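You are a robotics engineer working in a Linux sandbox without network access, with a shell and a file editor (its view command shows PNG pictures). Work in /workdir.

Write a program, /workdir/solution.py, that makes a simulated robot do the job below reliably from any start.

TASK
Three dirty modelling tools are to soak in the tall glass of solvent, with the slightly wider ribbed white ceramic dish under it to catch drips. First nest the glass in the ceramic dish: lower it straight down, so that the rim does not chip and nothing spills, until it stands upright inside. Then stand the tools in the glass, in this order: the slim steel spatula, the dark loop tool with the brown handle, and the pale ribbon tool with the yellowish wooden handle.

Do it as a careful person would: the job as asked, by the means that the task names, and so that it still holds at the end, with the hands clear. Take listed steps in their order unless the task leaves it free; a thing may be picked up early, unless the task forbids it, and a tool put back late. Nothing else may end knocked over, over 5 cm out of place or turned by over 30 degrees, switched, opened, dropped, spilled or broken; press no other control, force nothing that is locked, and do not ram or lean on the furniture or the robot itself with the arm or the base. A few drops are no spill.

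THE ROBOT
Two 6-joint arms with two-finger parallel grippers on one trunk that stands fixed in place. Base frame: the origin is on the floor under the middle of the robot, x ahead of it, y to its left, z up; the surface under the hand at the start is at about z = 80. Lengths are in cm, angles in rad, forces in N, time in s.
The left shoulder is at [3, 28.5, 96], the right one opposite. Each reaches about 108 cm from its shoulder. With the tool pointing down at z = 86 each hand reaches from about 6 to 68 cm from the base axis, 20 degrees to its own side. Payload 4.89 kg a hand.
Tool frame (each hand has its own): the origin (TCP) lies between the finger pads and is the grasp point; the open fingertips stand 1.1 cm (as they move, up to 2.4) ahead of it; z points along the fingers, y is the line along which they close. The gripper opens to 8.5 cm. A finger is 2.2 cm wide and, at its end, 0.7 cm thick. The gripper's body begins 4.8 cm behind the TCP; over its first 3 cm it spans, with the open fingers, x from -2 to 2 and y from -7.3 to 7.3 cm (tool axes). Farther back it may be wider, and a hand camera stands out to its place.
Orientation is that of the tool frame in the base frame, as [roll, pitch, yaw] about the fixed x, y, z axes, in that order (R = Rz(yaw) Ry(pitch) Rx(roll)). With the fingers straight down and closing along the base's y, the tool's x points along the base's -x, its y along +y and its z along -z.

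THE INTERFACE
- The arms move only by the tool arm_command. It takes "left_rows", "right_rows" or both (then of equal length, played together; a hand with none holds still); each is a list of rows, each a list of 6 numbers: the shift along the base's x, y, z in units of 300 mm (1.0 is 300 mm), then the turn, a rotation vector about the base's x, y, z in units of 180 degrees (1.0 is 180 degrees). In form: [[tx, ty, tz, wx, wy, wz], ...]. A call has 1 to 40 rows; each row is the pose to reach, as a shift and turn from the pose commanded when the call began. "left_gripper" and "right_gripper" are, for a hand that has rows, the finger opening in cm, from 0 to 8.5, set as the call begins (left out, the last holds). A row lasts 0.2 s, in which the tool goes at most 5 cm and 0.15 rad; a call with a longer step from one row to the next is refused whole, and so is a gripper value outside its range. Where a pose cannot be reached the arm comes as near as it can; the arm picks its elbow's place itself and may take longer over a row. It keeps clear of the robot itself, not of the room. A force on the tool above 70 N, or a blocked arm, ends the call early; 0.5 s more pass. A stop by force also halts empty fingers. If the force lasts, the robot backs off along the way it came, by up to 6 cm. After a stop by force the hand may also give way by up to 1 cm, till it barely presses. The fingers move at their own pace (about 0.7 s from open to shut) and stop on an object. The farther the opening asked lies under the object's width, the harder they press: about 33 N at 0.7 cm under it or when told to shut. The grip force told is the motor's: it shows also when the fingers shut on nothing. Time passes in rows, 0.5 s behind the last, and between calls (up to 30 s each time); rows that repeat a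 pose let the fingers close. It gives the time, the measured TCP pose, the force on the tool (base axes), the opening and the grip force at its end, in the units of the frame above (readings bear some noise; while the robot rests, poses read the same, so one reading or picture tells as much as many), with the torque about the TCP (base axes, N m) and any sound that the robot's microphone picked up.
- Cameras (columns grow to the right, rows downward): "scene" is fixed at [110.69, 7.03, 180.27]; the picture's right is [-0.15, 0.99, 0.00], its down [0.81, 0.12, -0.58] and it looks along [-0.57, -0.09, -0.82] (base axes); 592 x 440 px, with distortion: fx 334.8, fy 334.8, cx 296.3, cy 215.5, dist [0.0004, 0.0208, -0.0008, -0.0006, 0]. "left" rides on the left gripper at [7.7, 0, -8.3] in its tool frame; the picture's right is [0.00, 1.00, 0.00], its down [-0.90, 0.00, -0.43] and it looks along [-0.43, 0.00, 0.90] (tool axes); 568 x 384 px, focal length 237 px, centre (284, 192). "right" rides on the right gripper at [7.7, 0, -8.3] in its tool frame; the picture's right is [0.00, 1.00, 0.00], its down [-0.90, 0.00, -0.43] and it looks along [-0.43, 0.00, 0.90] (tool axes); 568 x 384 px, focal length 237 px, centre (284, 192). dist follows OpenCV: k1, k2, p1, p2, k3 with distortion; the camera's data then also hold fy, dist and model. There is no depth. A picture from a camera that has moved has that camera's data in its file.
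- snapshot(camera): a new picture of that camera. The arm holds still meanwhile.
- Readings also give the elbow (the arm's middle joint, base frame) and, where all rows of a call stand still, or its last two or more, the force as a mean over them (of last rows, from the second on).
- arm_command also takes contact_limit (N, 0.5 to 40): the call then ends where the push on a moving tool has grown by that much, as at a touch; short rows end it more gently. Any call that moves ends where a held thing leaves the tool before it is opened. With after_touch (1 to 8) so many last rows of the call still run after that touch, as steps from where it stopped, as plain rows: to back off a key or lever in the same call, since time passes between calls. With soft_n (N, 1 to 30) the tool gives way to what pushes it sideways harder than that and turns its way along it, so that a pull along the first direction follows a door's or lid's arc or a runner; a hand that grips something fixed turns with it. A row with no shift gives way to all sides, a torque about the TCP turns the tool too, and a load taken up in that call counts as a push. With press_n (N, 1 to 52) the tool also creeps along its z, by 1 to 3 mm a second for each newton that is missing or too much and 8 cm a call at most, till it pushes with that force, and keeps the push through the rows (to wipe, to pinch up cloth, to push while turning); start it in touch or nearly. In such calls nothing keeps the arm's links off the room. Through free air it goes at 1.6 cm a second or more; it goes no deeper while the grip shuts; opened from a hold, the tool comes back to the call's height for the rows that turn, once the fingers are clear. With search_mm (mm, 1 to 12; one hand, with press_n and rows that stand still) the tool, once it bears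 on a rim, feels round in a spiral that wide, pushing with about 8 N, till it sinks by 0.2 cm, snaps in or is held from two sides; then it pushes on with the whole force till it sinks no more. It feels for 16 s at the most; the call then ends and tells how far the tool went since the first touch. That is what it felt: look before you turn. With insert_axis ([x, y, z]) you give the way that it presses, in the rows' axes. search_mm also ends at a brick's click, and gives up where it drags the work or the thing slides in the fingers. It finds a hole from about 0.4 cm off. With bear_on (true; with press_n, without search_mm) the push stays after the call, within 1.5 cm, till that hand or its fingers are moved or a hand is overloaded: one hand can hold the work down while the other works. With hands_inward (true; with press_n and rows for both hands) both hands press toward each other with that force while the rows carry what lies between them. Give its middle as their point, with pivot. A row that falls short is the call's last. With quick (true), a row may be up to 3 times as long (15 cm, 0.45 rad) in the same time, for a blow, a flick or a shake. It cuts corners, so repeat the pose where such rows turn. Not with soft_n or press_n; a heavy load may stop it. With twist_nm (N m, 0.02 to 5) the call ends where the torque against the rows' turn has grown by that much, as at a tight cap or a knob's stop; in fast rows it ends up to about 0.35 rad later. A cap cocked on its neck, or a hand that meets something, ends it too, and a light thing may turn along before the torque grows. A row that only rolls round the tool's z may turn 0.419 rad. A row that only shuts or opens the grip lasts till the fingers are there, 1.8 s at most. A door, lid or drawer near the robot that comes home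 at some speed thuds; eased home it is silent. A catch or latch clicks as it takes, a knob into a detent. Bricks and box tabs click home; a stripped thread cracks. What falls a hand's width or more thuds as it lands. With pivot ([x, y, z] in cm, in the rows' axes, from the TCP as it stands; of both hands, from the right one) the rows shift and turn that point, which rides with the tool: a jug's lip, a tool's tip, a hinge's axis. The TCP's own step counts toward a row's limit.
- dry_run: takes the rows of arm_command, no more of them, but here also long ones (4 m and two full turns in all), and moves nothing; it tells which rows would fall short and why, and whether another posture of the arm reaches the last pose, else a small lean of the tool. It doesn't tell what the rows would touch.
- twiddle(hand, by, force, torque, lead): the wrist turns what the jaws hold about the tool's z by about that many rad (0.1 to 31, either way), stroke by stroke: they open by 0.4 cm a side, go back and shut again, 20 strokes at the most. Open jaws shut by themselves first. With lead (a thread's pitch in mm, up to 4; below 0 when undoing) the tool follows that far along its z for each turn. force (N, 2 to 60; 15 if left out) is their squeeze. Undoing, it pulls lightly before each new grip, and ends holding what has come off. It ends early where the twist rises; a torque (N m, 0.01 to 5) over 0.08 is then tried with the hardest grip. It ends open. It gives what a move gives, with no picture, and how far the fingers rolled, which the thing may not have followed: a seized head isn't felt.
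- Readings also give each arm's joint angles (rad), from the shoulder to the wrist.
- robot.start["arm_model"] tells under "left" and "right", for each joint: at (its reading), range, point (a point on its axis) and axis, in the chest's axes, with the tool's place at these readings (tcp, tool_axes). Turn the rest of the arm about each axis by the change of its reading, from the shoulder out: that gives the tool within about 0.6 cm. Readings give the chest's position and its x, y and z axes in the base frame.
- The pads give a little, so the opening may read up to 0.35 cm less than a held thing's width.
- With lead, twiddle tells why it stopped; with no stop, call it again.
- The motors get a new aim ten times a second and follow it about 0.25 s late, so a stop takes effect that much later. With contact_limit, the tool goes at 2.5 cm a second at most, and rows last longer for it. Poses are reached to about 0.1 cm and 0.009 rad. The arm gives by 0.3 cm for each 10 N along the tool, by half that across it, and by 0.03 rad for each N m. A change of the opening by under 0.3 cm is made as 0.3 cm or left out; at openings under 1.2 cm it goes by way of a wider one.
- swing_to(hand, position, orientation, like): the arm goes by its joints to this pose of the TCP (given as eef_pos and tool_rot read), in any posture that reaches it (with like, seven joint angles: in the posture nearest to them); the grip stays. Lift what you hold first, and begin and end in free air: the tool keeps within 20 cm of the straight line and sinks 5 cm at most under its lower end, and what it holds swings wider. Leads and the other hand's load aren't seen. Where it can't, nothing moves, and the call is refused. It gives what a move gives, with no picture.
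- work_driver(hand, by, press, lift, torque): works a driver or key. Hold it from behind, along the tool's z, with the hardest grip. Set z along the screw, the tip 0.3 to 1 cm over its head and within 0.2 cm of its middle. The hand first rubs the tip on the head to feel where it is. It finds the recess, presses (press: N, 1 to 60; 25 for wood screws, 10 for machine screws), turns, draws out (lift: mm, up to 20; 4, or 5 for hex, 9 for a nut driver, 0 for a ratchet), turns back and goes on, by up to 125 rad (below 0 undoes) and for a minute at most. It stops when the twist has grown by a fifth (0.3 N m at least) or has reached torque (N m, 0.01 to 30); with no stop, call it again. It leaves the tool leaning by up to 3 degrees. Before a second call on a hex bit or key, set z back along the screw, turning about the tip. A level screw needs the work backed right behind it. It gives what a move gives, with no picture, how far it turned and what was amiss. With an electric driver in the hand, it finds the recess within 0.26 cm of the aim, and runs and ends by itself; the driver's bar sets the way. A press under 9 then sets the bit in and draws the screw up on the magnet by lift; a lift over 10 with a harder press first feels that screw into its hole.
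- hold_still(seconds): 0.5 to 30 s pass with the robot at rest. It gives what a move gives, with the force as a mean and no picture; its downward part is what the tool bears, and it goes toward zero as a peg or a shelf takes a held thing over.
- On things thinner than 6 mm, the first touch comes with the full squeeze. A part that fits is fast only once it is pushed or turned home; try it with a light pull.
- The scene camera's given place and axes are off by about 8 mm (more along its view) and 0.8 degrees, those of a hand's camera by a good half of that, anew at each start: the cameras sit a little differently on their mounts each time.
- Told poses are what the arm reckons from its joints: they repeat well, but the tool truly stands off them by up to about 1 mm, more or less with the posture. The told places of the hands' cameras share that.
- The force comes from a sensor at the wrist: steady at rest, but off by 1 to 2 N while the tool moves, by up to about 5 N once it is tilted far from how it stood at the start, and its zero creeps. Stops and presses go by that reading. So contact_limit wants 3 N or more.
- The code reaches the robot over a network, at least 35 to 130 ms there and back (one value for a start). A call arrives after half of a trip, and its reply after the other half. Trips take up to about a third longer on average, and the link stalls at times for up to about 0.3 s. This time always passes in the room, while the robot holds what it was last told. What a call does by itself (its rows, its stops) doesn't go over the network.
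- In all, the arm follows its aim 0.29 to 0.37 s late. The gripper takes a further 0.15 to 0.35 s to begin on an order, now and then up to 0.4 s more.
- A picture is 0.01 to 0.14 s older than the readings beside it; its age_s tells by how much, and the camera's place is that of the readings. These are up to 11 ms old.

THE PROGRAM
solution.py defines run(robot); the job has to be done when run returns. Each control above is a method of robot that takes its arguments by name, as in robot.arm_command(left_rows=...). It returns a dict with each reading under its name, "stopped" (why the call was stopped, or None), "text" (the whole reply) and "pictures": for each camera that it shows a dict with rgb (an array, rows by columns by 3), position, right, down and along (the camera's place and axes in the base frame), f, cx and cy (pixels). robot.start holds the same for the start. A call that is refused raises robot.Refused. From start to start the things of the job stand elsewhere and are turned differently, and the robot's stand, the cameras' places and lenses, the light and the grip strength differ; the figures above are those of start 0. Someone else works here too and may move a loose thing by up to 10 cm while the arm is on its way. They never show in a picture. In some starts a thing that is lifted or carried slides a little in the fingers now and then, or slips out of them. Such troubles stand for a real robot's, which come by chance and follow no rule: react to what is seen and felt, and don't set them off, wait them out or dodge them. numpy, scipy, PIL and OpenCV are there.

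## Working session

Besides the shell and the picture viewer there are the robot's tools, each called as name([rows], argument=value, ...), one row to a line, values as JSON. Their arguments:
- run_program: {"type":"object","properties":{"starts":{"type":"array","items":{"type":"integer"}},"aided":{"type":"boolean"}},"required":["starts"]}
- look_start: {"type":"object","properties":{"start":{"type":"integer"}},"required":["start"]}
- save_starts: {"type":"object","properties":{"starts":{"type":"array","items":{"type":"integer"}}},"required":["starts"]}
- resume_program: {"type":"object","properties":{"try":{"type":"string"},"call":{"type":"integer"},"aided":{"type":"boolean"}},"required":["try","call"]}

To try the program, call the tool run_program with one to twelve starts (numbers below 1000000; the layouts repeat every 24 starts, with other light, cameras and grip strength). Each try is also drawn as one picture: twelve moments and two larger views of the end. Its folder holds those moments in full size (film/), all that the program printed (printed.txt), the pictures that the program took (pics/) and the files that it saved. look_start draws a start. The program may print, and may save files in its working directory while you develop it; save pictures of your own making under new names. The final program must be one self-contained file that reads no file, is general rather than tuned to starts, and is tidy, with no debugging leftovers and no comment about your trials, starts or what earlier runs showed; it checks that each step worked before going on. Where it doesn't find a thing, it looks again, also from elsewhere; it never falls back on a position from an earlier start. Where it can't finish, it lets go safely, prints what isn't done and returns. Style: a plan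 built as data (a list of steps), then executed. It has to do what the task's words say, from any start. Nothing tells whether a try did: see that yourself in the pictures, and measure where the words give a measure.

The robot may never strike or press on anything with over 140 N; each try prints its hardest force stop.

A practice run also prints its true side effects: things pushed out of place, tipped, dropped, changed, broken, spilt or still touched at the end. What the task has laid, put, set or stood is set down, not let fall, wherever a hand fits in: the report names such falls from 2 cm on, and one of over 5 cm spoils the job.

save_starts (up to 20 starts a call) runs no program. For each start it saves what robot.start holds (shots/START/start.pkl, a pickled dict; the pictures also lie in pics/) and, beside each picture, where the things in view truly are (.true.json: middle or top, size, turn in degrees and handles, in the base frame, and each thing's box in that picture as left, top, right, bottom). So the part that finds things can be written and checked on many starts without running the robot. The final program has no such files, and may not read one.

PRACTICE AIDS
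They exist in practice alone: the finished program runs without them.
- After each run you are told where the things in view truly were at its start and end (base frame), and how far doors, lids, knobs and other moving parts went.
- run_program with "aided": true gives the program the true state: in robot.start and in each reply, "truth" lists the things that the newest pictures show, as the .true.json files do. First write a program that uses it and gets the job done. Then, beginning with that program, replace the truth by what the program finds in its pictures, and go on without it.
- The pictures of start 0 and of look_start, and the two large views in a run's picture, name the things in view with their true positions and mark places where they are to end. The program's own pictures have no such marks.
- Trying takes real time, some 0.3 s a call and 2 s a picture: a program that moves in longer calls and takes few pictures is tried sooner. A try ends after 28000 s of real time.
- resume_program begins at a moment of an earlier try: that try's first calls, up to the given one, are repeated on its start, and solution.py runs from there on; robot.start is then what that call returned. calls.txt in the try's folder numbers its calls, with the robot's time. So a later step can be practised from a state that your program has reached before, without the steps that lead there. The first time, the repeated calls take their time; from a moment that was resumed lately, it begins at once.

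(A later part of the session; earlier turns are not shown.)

View /workdir/v/a.png

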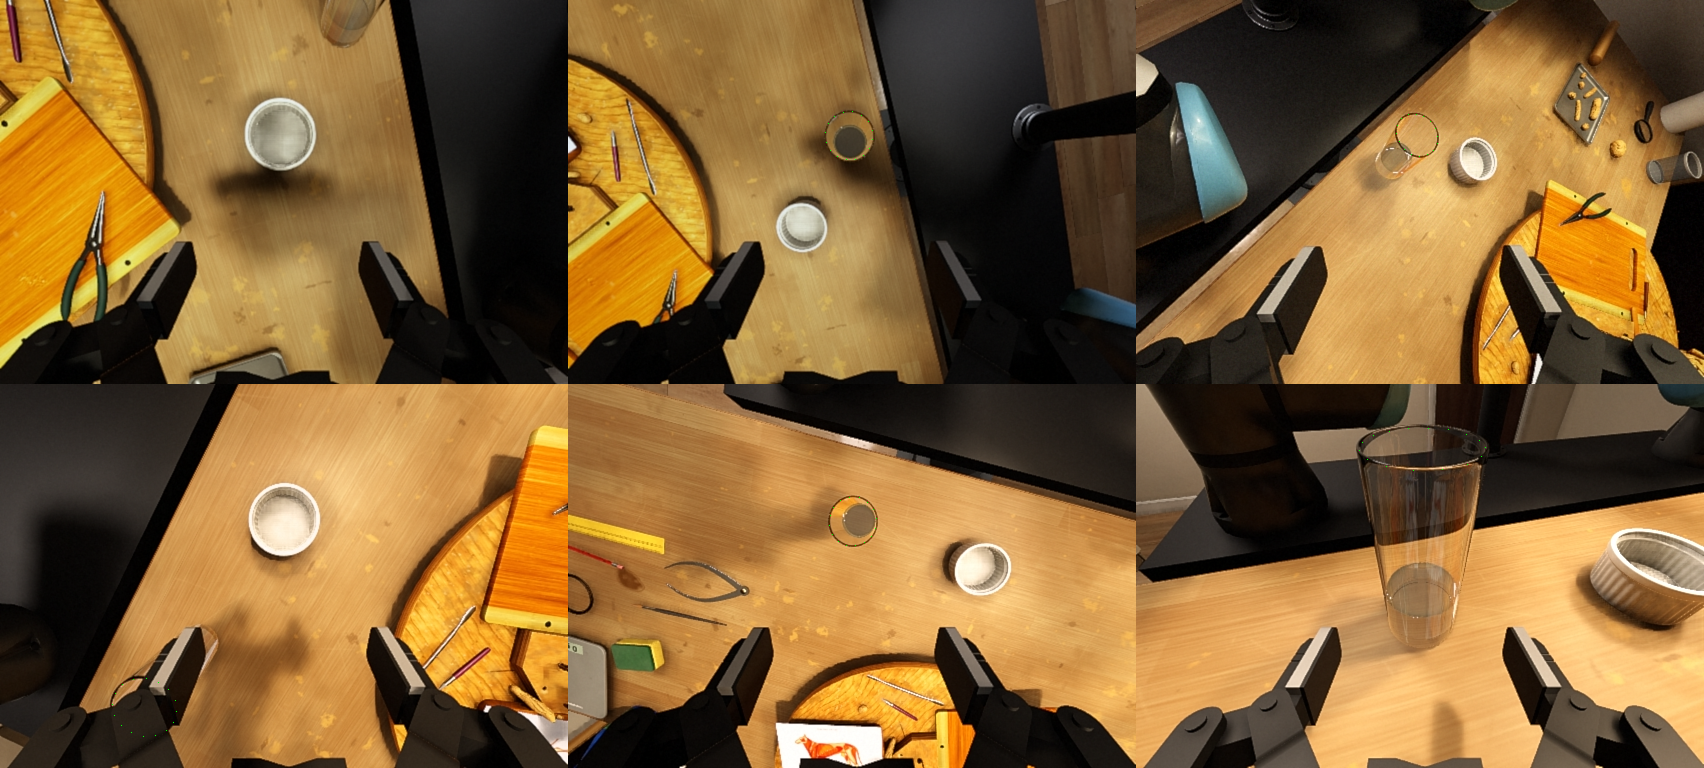

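```bash
cd /workdir && ls && wc -l src/* && cat src/a_head.py src/b_arm.py
```

```text
dev.py
devwrap.py
exp1.py
exp2.py
exp3.py
exp4.py
exp5.py
kin.py
lib.py
mk.sh
mont.py
mounts.pkl
pics
prof.py
runs
shots
solution.py
src
start0
t1.py
t2.py
t3.py
t4.py
t5.py
t6.py
tab.py
v
   74 src/a_head.py
  192 src/b_arm.py
  133 src/c_cam.py
   80 src/d_ring.py
  117 src/e_map.py
  210 src/f_tool.py
  321 src/g_plan.py
  420 src/h_job.py
 1547 total
"""Nest the tall glass in the ribbed dish, then stand three modelling tools in the glass.

Lengths are in cm, angles in rad, all in the robot's base frame unless said otherwise.
"""
import functools
import itertools
from dataclasses import dataclass, replace

import cv2
import numpy as np
from scipy import ndimage, optimize
from scipy.spatial.transform import Rotation, Slerp

HANDS = ("left", "right")
UP = np.array([0.0, 0.0, 1.0])
TABLE_Z = 80.0


class Failed(Exception):
    """An attempt did not work out; the message says how."""


# ---------------------------------------------------------------- geometry

def unit(v):
    v = np.asarray(v, float)
    return v / np.linalg.norm(v, axis=-1, keepdims=True)


def turn(rotvec):
    return Rotation.from_rotvec(rotvec).as_matrix()


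def rotvec(R):
    return Rotation.from_matrix(R).as_rotvec()


def heading(azimuth):
    return np.array([np.cos(azimuth), np.sin(azimuth), 0.0])


def leaning(azimuth, lean=0.0):
    """Hand orientation with the camera toward azimuth and the fingers leaning that way too."""
    z = heading(azimuth) * np.sin(lean) - UP * np.cos(lean)
    x = heading(azimuth) * np.cos(lean) + UP * np.sin(lean)
    return np.column_stack([x, np.cross(z, x), z])


def aimed(z, toward):
    """Orientations with the third axis along z and the first as near as can be to toward."""
    z = unit(z)
    x = unit(toward - z * np.sum(toward * z, axis=-1, keepdims=True))
    return np.stack([x, np.cross(z, x), np.broadcast_to(z, x.shape)], axis=-1)


def other(hand):
    return HANDS[1 - HANDS.index(hand)]


def level_grid(low, high, cell, z=0.0):
    x, y = np.meshgrid(np.arange(low[0], high[0], cell), np.arange(low[1], high[1], cell), indexing="ij")
    return np.stack([x, y, np.full_like(x, z)], axis=-1)


def climb(score, start, steps, rounds=4):
    """Coarse-to-fine search for the best of a score that takes a batch of vectors."""
    best = np.array(start, float)
    offsets = np.array(list(itertools.product(*[(0, -1, 1, -2, 2) if s else (0,) for s in steps]))) * steps
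    for _ in range(rounds):
        best = best + offsets[np.argmax(score(best + offsets))]
        offsets = offsets / 2
    return best


# ---------------------------------------------------------------- the robot's body

TIP_Z = 2.4          # how far the nearly shut fingertips stand ahead of the TCP
PAD_HALF = 1.1       # half a finger's width
FULL_OPEN = 8.5


def chain(a, b, radius, count):
    """Balls (x, y, z, radius) in a row from a to b."""
    return np.column_stack([np.linspace(a, b, count), np.full(count, radius)])


def fingertip_z(opening):
    return TIP_Z - 1.3 * (opening / FULL_OPEN) ** 2.6


def finger_balls(opening):
    """The two fingers' last links as balls in the tool frame."""
    tip = fingertip_z(opening)
    return np.vstack([chain([x, side * (opening / 2 + 0.6), tip - 0.6],
                            [x, side * (opening / 2 + 0.6), tip - 3.6], 0.65, 4)
                      for side in (-1, 1) for x in (-0.5, 0.5)])


def gripper_balls(opening):
    """Knuckles, body, camera and cable box as balls in the tool frame."""
    tip = fingertip_z(opening)
    parts = [chain([0, 0, -7], [0, 0, -9], 2.6, 2), chain([0, 0, -12], [0, 0, -21], 4.0, 5),
             chain([4.5, 0, -12], [8.1, 0, -9.9], 1.9, 3),
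             chain([-4.2, -0.7, -9.6], [-4.2, 0.7, -9.6], 1.5, 2),
             chain([-4.2, -0.7, -11.2], [-4.2, 0.7, -11.2], 1.5, 2)]
    for side in (-1, 1):
        root = [0, side * (opening / 2 + 1.0), tip - 4.9]
        knee = [0, side * (opening / 2 + 2.4), tip - 5.0]
        elbow = [0, side * (5.5 + 0.11 * opening), -6.6 - 0.25 * opening]
        parts += [chain(knee, elbow, 1.3, 4), chain(root, [0, side * 1.5, -7.5], 1.6, 3),
                  chain(elbow, [0, side * 3.0, -8.8], 1.5, 2)]
    return np.vstack(parts)


def hand_balls(opening, margin=0.0):
    return padded(np.vstack([finger_balls(opening), gripper_balls(opening)]), margin)


def padded(balls, margin):
    return balls + [0, 0, 0, margin]


class Arm:
    """Kinematics of one arm, kept to the elbow-up posture and away from singular ones."""

    JOINTS = [0, 1, 3, 4, 5, 6]

    def __init__(self, start, hand):
        model = start["arm_model"][hand]
        chest, axes = np.array(start["chest position"]), np.array(start["chest axes"])
        self.rest = np.array(model["at"])[self.JOINTS]
        self.points = np.array(model["point"])[self.JOINTS] @ axes + chest
        self.axes = unit(np.array(model["axis"])[self.JOINTS] @ axes)
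        self.tcp = np.array(model["tcp"]) @ axes + chest
        self.tool = Rotation.from_matrix((np.array(model["tool_axes"]) @ axes).T).as_matrix()
        self.low, self.high = (np.array(model["range"])[self.JOINTS] + [0.06, -0.06]).T
        self.low[[2, 4]], self.high[4] = (0.3, 0.35), np.pi - 0.35
        self.cross = [np.cross(np.eye(3), axis) for axis in self.axes]
        _, shoulder, elbow, wrist1, wrist2, flange = self.points
        inward = unit(wrist2 - wrist1)
        wrist3 = flange - 10.0 * self.tool[:, 2]
        self.links = {
            1: chain(shoulder + inward, elbow + 14.0 * inward, 7.0, 7),
            2: np.vstack([chain(elbow, wrist1, 5.0, 8), chain(elbow, elbow + 13.0 * inward, 6.5, 3)]),
            3: chain(wrist1 - 1.5 * inward, wrist2, 5.2, 4),
            4: np.vstack([chain(wrist2 - 0.15 * (wrist3 - wrist2), wrist3, 5.2, 3),
                          chain(wrist3 - 1.5 * self.tool[:, 2], flange - 4.0 * self.tool[:, 2], 4.8, 3)])}

    def frames(self, q):
        """Each link's turn and shift from its rest place, for joint angles q (n by 6)."""
        R, t, frames = np.eye(3)[None], np.zeros((1, 3)), []
        for angle, K, point in zip((np.atleast_2d(q) - self.rest).T, self.cross, self.points):
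            joint = np.eye(3) + np.sin(angle)[:, None, None] * K + (1 - np.cos(angle))[:, None, None] * (K @ K)
            t = t + (R @ (point - joint @ point)[..., None])[..., 0]
            R = R @ joint
            frames.append((R, t))
        return frames

    def poses(self, q):
        R, t = self.frames(q)[-1]
        return R @ self.tcp + t, R @ self.tool

    def balls(self, q, on_hand):
        """Centres (n by m by 3) and radii of the links' balls, then of those that ride on the hand."""
        frames = self.frames(q)
        riding = np.column_stack([on_hand[:, :3] @ self.tool.T + self.tcp, on_hand[:, 3]])
        parts = [*self.links.items(), (5, riding)]
        centres = [b[:, :3] @ frames[i][0].transpose(0, 2, 1) + frames[i][1][:, None] for i, b in parts]
        return np.concatenate(centres, axis=1), np.concatenate([b[:, 3] for _, b in parts])

    def solve(self, p, R, seed=None):
        """Joint angles for a batch of hand poses, and which of them are within reach."""
        p, R = np.atleast_2d(p), np.reshape(R, (-1, 3, 3))
        q = np.tile(self.rest if seed is None else seed, (len(p), 1))
        for _ in range(40):
            frames = self.frames(q)
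            at = frames[-1][0] @ self.tcp + frames[-1][1]
            error = np.hstack([p - at, 30 * rotvec(R @ (frames[-1][0] @ self.tool).transpose(0, 2, 1))])
            miss = np.linalg.norm(error, axis=1)
            if miss.max() < 0.01:
                break
            J = np.stack([np.hstack([np.cross(F @ axis, at - F @ point - t), 30 * F @ axis])
                          for (F, t), axis, point in zip(frames, self.axes, self.points)], axis=2)
            step = np.linalg.solve(J.transpose(0, 2, 1) @ J + np.eye(6), J.transpose(0, 2, 1) @ error[..., None])[..., 0]
            q += step * (0.35 / np.maximum(0.35, np.abs(step).max(axis=1, keepdims=True)))
            q[:, :5] = np.clip(q[:, :5], self.low[:5], self.high[:5])
        q[:, 5] = (q[:, 5] + np.pi) % (2 * np.pi) - np.pi
        return q, (miss < 0.05) & (q[:, 5] > self.low[5]) & (q[:, 5] < self.high[5])


def straight(a, b, spacing=0.5):
    """Hand poses along the straight way from pose a to pose b."""
    w = rotvec(b[1] @ a[1].T)
    count = 2 + int(max(np.linalg.norm(b[0] - a[0]), 30 * np.linalg.norm(w)) / spacing)
    share = np.linspace(0, 1, count)[:, None]
    return a[0] + share * (b[0] - a[0]), turn(share * w) @ a[1]


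def joint_line(corners, spacing=0.02):
    return np.vstack([np.linspace(a, b, 2 + int(np.abs(b - a).max() / spacing))
                      for a, b in zip(corners, corners[1:])])


class Body:
    """Moves the real arms and keeps their newest readings."""

    def __init__(self, robot):
        self.robot = robot
        self.now = robot.start
        self.arms = {hand: Arm(robot.start, hand) for hand in HANDS}

    def pose(self, hand):
        return (np.array(self.now[f"{hand}_eef_pos"]),
                Rotation.from_euler("xyz", self.now[f"{hand}_tool_rot"]).as_matrix())

    def joints(self, hand):
        return np.array(self.now[f"{hand}_joint angles"])[Arm.JOINTS]

    def opening(self, hand):
        return self.now[f"{hand}_grip_width"]

    def command(self, hand, rows, **options):
        try:
            self.now = self.robot.arm_command(**{f"{hand}_rows": np.asarray(rows).tolist()}, **options)
        except self.robot.Refused as refusal:
            raise Failed(f"the {hand} arm refused a move: {refusal}") from None
        return self.now["stopped"]

    def follow(self, hand, path, step=4.0, ease=True, **options):
        """Play dense hand poses at up to step cm a row; tell why the arm stopped early, if it did."""
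        p, R = path
        turns = np.linalg.norm(rotvec(R[1:] @ R[:-1].transpose(0, 2, 1)), axis=1)
        cost = np.r_[0, np.cumsum(np.maximum(np.linalg.norm(np.diff(p, axis=0), axis=1), 33 * turns) + 1e-9)]
        rows = max(1, int(np.ceil(cost[-1] / step)))
        paces = np.ones(rows)
        if ease:
            paces = np.r_[0.3, 0.7, paces[2:], 0.7, 0.3]
        marks = np.cumsum(paces) / paces.sum() * cost[-1]
        spots = np.column_stack([np.interp(marks, cost, p[:, k]) for k in range(3)])
        attitudes = Slerp(cost, Rotation.from_matrix(R))(np.minimum(marks, cost[-1])).as_matrix()
        while len(spots):
            p0, R0 = self.pose(hand)
            turned = rotvec(attitudes[:40] @ R0.T)
            count = max(1, int(np.sum(np.cumsum(np.linalg.norm(turned, axis=1) > 2.8) == 0)))
            stopped = self.command(hand, np.hstack([(spots[:count] - p0) / 30, turned[:count] / np.pi]), **options)
            if stopped:
                return stopped
            p1, R1 = self.pose(hand)
            if np.linalg.norm(p1 - spots[count - 1]) + 15 * np.linalg.norm(rotvec(R1 @ attitudes[count - 1].T)) > 1.5:
                return "the arm fell short of its aim"
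            spots, attitudes = spots[count:], attitudes[count:]
        return None

    def move(self, hand, p, R=None, step=4.0, **options):
        here = self.pose(hand)
        return self.follow(hand, straight(here, (np.asarray(p, float), here[1] if R is None else R)), step, **options)

    def feel(self, hand, p, R=None, step=0.2, force=3.5):
        """Creep toward a pose; tell whether something was touched on the way."""
        return self.move(hand, p, R, step, ease=False, contact_limit=force) is not None

    def grip(self, hand, opening):
        self.command(hand, np.zeros((7, 6)), **{f"{hand}_gripper": float(opening)})
        return self.opening(hand)
```

```bash
cd /workdir && cat src/c_cam.py src/d_ring.py src/e_map.py
```

```text
# ---------------------------------------------------------------- the hand cameras

CAMERA_AT = np.array([7.7, 0.0, -8.3])       # in the tool frame
CAMERA_AXES = unit([[0, 1, 0], [-0.9026, 0, -0.4305], [-0.4305, 0, 0.9026]]).T
BENCH_COLOUR = np.array([150.0, 105.0, 55.0])


class Camera:
    """What the survey learns of a hand's camera: how it sits (turn, then shift) and its colour cast."""

    def __init__(self):
        self.mount = np.zeros(6)
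        self.cast = np.ones(3)


class Picture:
    """A hand camera's picture, with a mask (free) of where the robot is not in the way."""

    def __init__(self, camera, data, robot_balls):
        self.camera, self.mount = camera, camera.mount
        self.rgb = np.asarray(data["rgb"])[..., :3].astype(np.float32)
        self.told_axes = np.column_stack([data["right"], data["down"], data["along"]])
        self.told_position = np.array(data["position"], float)
        self.f, self.centre = data["f"], np.array([data["cx"], data["cy"]]) - 0.5
        self.grey = self.rgb @ np.float32([0.3, 0.5, 0.2])
        self.robot_balls = robot_balls
        self.free = self.clear_of(robot_balls, 0.3 if self.mount.any() else 0.9)

    @property
    def axes(self):
        return self.told_axes @ turn(self.mount[:3])

    @property
    def position(self):
        return self.told_position + self.told_axes @ self.mount[3:]

    def tones(self):
        """Lightness (as a logarithm), redness and yellowness of each pixel."""
        red, green, blue = np.moveaxis(self.rgb / self.camera.cast, -1, 0)
        total = red + green + blue + 15
        return np.float32(np.stack([np.log(total), (red - green) / total, (green - blue) / total], axis=-1))

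    def rays(self, pixels):
        local = (np.asarray(pixels, float) - self.centre) / self.f
        return unit(np.concatenate([local, np.ones_like(local[..., :1])], axis=-1)) @ self.axes.T

    def project(self, points):
        local = (points - self.position) @ self.axes
        return self.centre + self.f * local[..., :2] / np.maximum(local[..., 2:], 1e-3)

    def on_level(self, pixels, z):
        """Where the pixels' rays meet the height z."""
        rays = self.rays(pixels)
        reach = (z - self.position[2]) / np.minimum(rays[..., 2], -1e-3)
        return self.position + rays * reach[..., None]

    def clear_of(self, balls, margin):
        """A mask of the pixels that show none of these balls."""
        height, width = self.grey.shape
        rays = self.rays(np.stack(np.meshgrid(np.arange(0.5, width, 2), np.arange(0.5, height, 2)), axis=-1))
        offsets, radii = balls[:, :3] - self.position, balls[:, 3] + margin
        gaps = np.linalg.norm(offsets, axis=1)
        ahead = offsets @ self.axes[:, 2] > radii
        hit = rays.astype(np.float32) @ offsets[ahead].T.astype(np.float32) > np.sqrt(gaps[ahead] ** 2 - radii[ahead] ** 2)
        return cv2.resize((~hit.any(axis=-1)).astype(np.uint8), (width, height), interpolation=cv2.INTER_NEAREST)

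    def sample(self, image, points):
        """The image's values at these places in the room, and where the picture does show them."""
        pixels = self.project(points).reshape(-1, 2)
        rows = np.resize(pixels, (len(pixels) // 1024 + 1, 1024, 2)).astype(np.float32)
        values = cv2.remap(image, rows, None, cv2.INTER_LINEAR, borderMode=cv2.BORDER_REPLICATE)
        seen = cv2.remap(self.free, rows, None, cv2.INTER_NEAREST)
        shape = points.shape[:-1]
        return (values.reshape(-1, *image.shape[2:])[:len(pixels)].reshape(shape + image.shape[2:]),
                seen.ravel()[:len(pixels)].reshape(shape) > 0)


def crossing(a, pixels_a, b, pixels_b):
    """Where the rays of two pictures pass each other, and by how many pixels they miss."""
    u, v, base = a.rays(pixels_a), b.rays(pixels_b), b.position - a.position
    normal = np.cross(u, v)
    square = np.sum(normal ** 2, axis=1) + 1e-9
    s, t = (np.sum(np.cross(base, ray) * normal, axis=1) / square for ray in (v, u))
    points = (a.position + s[:, None] * u + b.position + t[:, None] * v) / 2
    return points, a.f * (normal @ base) / np.sqrt(square) / np.maximum((s + t) / 2, 1.0)


def calibrate(pictures, cameras):
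    """Refine both cameras' mounts so that rays to the same marks meet, and the table is flat."""
    sift = cv2.SIFT_create(1500, contrastThreshold=0.012, enable_precise_upscale=True)
    marks = [sift.detectAndCompute(np.uint8(255 * (p.grey / 255) ** 0.7), cv2.erode(p.free, np.ones((9, 9))))
             for p in pictures]
    pairs = []
    for (a, (keys_a, traits_a)), (b, (keys_b, traits_b)) in itertools.combinations(zip(pictures, marks), 2):
        if not 6 < np.linalg.norm(a.position - b.position) < 50 or min(len(keys_a), len(keys_b)) < 20:
            continue
        matches = [m for m, n in cv2.BFMatcher().knnMatch(traits_a, traits_b, k=2) if m.distance < 0.75 * n.distance]
        if len(matches) < 15:
            continue
        in_a = np.array([keys_a[m.queryIdx].pt for m in matches])
        in_b = np.array([keys_b[m.trainIdx].pt for m in matches])
        points, miss = crossing(a, in_a, b, in_b)
        good = (np.abs(miss) < 9) & (points[:, 2] > TABLE_Z - 4) & (points[:, 2] < TABLE_Z + 32)
        pairs.append((a, in_a[good], b, in_b[good]))
    if sum(len(pair[1]) for pair in pairs) < 200:
        raise Failed("the survey pictures share too few marks to calibrate the cameras")

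    def errors(x, on_table):
        for camera, values in zip(cameras, x.reshape(2, 6)):
            camera.mount[:] = values * np.repeat([0.01, 0.5], 3)
        points, miss = (np.concatenate(part) for part in zip(*(crossing(*pair) for pair in pairs)))
        return np.r_[miss, 1.5 * (points[on_table, 2] - TABLE_Z), 0.5 * x], points

    x, on_table = np.zeros(12), []
    for tolerance in (2.0, 0.6, 0.4):
        x = optimize.least_squares(lambda v: errors(v, on_table)[0], x, loss="cauchy", f_scale=tolerance,
                                   max_nfev=15).x
        on_table = np.abs(errors(x, on_table)[1][:, 2] - TABLE_Z) < 0.7
    for picture in pictures:
        picture.free = picture.clear_of(picture.robot_balls, 0.3)


def balance_colours(pictures, cameras):
    """Take each camera's colour cast from how it shows the bare table in front of the robot."""
    table = level_grid((25, -40), (50, 40), 1.0, TABLE_Z)
    for camera in cameras:
        samples = [p.sample(p.rgb, table) for p in pictures if p.camera is camera]
        colours = np.vstack([values[seen] for values, seen in samples])
        cast = np.median(colours / (colours.sum(axis=1, keepdims=True) + 1), axis=0) / BENCH_COLOUR
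        camera.cast = cast / cast.mean()


# ---------------------------------------------------------------- finding the glass and the dish

@dataclass(frozen=True)
class Vessel:
    """A round vessel, known by its rim: a dark (-1) or bright (+1) line in one colour channel."""
    name: str
    height: float
    radius: float
    rim_radius: float
    rim_flank: float
    channel: int
    polarity: int
    floor: float


GLASS = Vessel("glass", 14.9, 3.2, 3.03, 0.32, 0, -1, 1.3)
DISH = Vessel("dish", 4.6, 4.5, 4.28, 0.45, 2, 1, 0.8)
GLASS_BORE = 2.85
RIM_SEEN = 0.5
SPOKES = np.array([heading(a) for a in np.linspace(0, 2 * np.pi, 48, endpoint=False)])


def rim_strength(inside, on, outside):
    return np.tanh(np.clip(on - np.maximum(inside, outside), -0.05, None) / 0.2)


def rim_image(picture, vessel):
    return vessel.polarity * np.log(picture.rgb[..., vessel.channel] + 15)


def rim_score(picture, vessel, centres, spokes=SPOKES):
    """How well the picture shows a rim round each centre (0 to 1), and how much of it is in view."""
    radii = vessel.rim_radius + vessel.rim_flank * np.array([-1, 0, 1])
    values, seen = picture.sample(rim_image(picture, vessel),
                                  np.asarray(centres)[..., None, None, :] + radii[:, None, None] * spokes)
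    seen = seen.all(axis=-2)
    strength = rim_strength(*np.moveaxis(values, -2, 0)) * seen
    return strength.sum(axis=-1) / np.maximum(seen.sum(axis=-1), len(spokes) / 3), seen.mean(axis=-1)


def rim_map(picture, vessel, grid, cell):
    """rim_score for a whole level grid at once."""
    values, seen = picture.sample(rim_image(picture, vessel), grid)
    values[~seen] = np.nan
    total, count = np.zeros((2, *values.shape), np.float32)
    for spoke in SPOKES[::2]:
        strength = rim_strength(*(
            cv2.warpAffine(values, np.float32([[1, 0, -r * spoke[1] / cell], [0, 1, -r * spoke[0] / cell]]),
                           values.shape[::-1], borderValue=np.nan)
            for r in vessel.rim_radius + vessel.rim_flank * np.array([-1, 0, 1])))
        total += np.nan_to_num(strength)
        count += np.isfinite(strength)
    return total / np.maximum(count, 20)


def fit_rim(pictures, vessel, near, free_height=False):
    """The rim's centre that suits these pictures best, and its score."""
    def score(centres):
        marks = np.array([rim_score(p, vessel, centres) for p in pictures])
        return (marks[:, 0] * marks[:, 1]).sum(axis=0) / np.maximum(marks[:, 1].sum(axis=0), 0.5)

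    centre = climb(score, near, (0.15, 0.15, 0.25 * free_height))
    return centre, float(score(centre))


def find_rim(pictures, vessel, z, near=(38.0, -8.0), reach=(26.0, 52.0)):
    """The centre of the vessel's rim at height z, or None if these pictures do not show it."""
    cell, margin = 0.15, np.add(reach, vessel.radius + 1)
    grid = level_grid(near[:2] - margin, near[:2] + margin, cell, z)
    maps = np.array([rim_map(p, vessel, grid, cell) for p in pictures])
    ranked = np.sort([cv2.dilate(m, np.ones((3, 3))) for m in maps], axis=0)
    votes = cv2.GaussianBlur(ranked[-3:].mean(axis=0), (0, 0), 1.0)
    peak = np.unravel_index(np.argmax(votes), votes.shape)
    showing = [p for p, m in zip(pictures, maps) if cv2.dilate(m, np.ones((5, 5)))[peak] > 0.7 * RIM_SEEN]
    if not showing:
        return None
    centre, score = fit_rim(showing, vessel, grid[peak])
    return centre if score > RIM_SEEN else None


# ---------------------------------------------------------------- the shape of the bench

SWEEP = np.arange(TABLE_Z - 1.5, TABLE_Z + 34, 0.5)


def sweep(picture, partners):
    """Surface points for every other pixel (NaN where unsure), from the height at which pictures agree."""
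    def texture(p):
        image = np.log(cv2.GaussianBlur(p.grey, (0, 0), 0.9) + 10)
        return np.where(p.free > 0, image, np.nan).astype(np.float32)

    def mean(image):
        return cv2.sepFilter2D(image, -1, window, window)

    def lens(p):
        return np.array([[p.f, 0, p.centre[0]], [0, p.f, p.centre[1]], [0, 0, 1]]) @ p.axes.T

    window = np.float32([1, 2, 3, 3, 3, 2, 1]) / 15
    own = texture(picture)[::2, ::2]
    own_mean = mean(own)
    own_spread = mean(own * own) - own_mean ** 2
    to_rays = np.linalg.inv(lens(picture)) @ np.diag([2, 2, 1])
    agreement = np.empty((len(partners), len(SWEEP), *own.shape), np.float32)
    for row, partner in zip(agreement, partners):
        image = texture(partner)
        for level, z in enumerate(SWEEP):
            plane = np.eye(3) + np.outer(picture.position - partner.position, UP) / (z - picture.position[2])
            warped = cv2.warpPerspective(image, lens(partner) @ plane @ to_rays, own.shape[::-1],
                                         flags=cv2.INTER_LINEAR | cv2.WARP_INVERSE_MAP, borderValue=np.nan)
            centre = mean(warped)
            spread = mean(warped * warped) - centre ** 2
            row[level] = (mean(warped * own) - centre * own_mean) / np.sqrt((spread + 5e-5) * (own_spread + 5e-5))
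    score = np.sort(np.nan_to_num(agreement), axis=0)[-2:].mean(axis=0)
    best = np.clip(score.argmax(axis=0), 1, len(SWEEP) - 2)
    below, peak, above = (np.take_along_axis(score, best[None] + k, 0)[0] for k in (-1, 0, 1))
    z = SWEEP[best] + 0.25 * np.clip((above - below) / np.maximum(2 * peak - above - below, 1e-4), -1, 1)
    rival = np.where(np.abs(SWEEP[:, None, None] - z) > 2.5, score, -1).max(axis=0)
    pixels = 2.0 * np.stack(np.meshgrid(np.arange(own.shape[1]), np.arange(own.shape[0])), axis=-1)
    points = picture.on_level(pixels, z)
    points[(peak < 0.6) | (1 - peak > 0.7 * (1 - rival)) | (picture.rays(pixels)[..., 2] > -0.45)] = np.nan
    return points


def surface_points(pictures):
    """The points on which the sweeps of several pictures agree."""
    def partners(p):
        rest = [o for o in pictures if np.linalg.norm(o.position - p.position) > 4]
        return sorted(rest, key=lambda o: np.linalg.norm(o.position - p.position))[:4]

    sweeps = [sweep(p, partners(p)) for p in pictures]
    cloud = []
    for picture, points in zip(pictures, sweeps):
        points = points[np.isfinite(points[..., 2])]
        votes = np.zeros(len(points))
        for witness, theirs in zip(pictures, sweeps):
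            column, row = np.round(np.clip(witness.project(points) / 2, -1, 999)).astype(int).T
            inside = (column >= 0) & (row >= 0) & (column < theirs.shape[1]) & (row < theirs.shape[0])
            behind = np.full(len(points), np.nan)
            behind[inside] = points[inside, 2] - theirs[row[inside], column[inside], 2]
            votes += (np.abs(behind) < 0.7) - 0.5 * (behind > 2.5)
        cloud.append(points[votes >= 2])
    return np.vstack(cloud)




class Bench:
    """What things can lie on (a height map) and how far each place is from anything solid."""

    LOW, HIGH, CELL = np.array([12.0, -75.0, 78.0]), np.array([120.0, 80.0, 122.0]), 0.5

    def __init__(self, cloud, vessels):
        for centre in vessels:
            cloud = cloud[np.linalg.norm(cloud[:, :2] - centre[:2], axis=1) > DISH.radius + 2.5]
        shape = tuple(np.int32((self.HIGH - self.LOW) / self.CELL))
        counts = np.histogramdd(cloud, shape, list(zip(self.LOW, self.HIGH)))[0].astype(np.float32)
        heights = self.LOW[2] + self.CELL * (np.arange(shape[2]) + 0.5)
        self.ground, seen = self.lowest_layer(counts, heights)
        self.extent = ndimage.binary_fill_holes(cv2.morphologyEx(np.uint8(seen), cv2.MORPH_CLOSE, np.ones((25, 25))))
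        above = heights - self.ground[..., None]
        raised = counts * (above > 1.8)
        clumps, _ = ndimage.label(ndimage.uniform_filter(raised, 3) * 27 > 2.5, np.ones((3, 3, 3)))
        tall = (np.bincount(clumps.ravel(), raised.ravel()) > 250)[clumps] & (clumps > 0) & (raised > 0)
        hanging = ndimage.maximum_filter1d(tall, 4, axis=2, origin=-2)
        self.free = ndimage.distance_transform_edt(~hanging & (above > 0), self.CELL).astype(np.float32)

    @staticmethod
    def lowest_layer(counts, heights):
        """The median height of the low points round each cell; gaps take after their neighbours."""
        low = np.cumsum(ndimage.uniform_filter(counts[..., heights < TABLE_Z + 10], (3, 3, 1)), axis=2)
        median = heights[0] + Bench.CELL * (np.clip(
            (low[..., -1:] / 2 - low[..., :-1]) / (np.diff(low, axis=2) + 1e-6), 0, 1).sum(axis=2) + 0.5)
        seen = ndimage.binary_opening(low[..., -1] > 0.8, np.ones((3, 3)))
        nearest = ndimage.distance_transform_edt(~seen, return_distances=False, return_indices=True)
        ground = ndimage.median_filter(median[tuple(nearest)], 7)
        return np.where(ground < TABLE_Z + 0.6, TABLE_Z, ground), seen

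    def cells(self, points):
        return np.moveaxis((points - self.LOW[:points.shape[-1]]) / self.CELL - 0.5, -1, 0)

    def height(self, points):
        points = np.asarray(points)
        return ndimage.map_coordinates(self.ground, self.cells(points[..., :2].reshape(-1, 2)),
                                       order=1, mode="nearest").reshape(points.shape[:-1])

    def covers(self, points):
        return ndimage.map_coordinates(self.extent, self.cells(points[..., :2]), order=0)

    def distance(self, points):
        inside = np.clip(points, self.LOW, self.HIGH)
        return np.hypot(ndimage.map_coordinates(self.free, self.cells(inside), order=1, mode="nearest") - self.CELL / 2,
                        points[..., 2] - inside[..., 2])

    def in_sight(self, eye, points):
        """Whether nothing solid stands between the eye and each point."""
        toward = unit(eye - points)
        return np.all([self.distance(points + toward * reach) > 0.6 for reach in np.arange(3.0, 30.0, 2.0)], axis=0)
```

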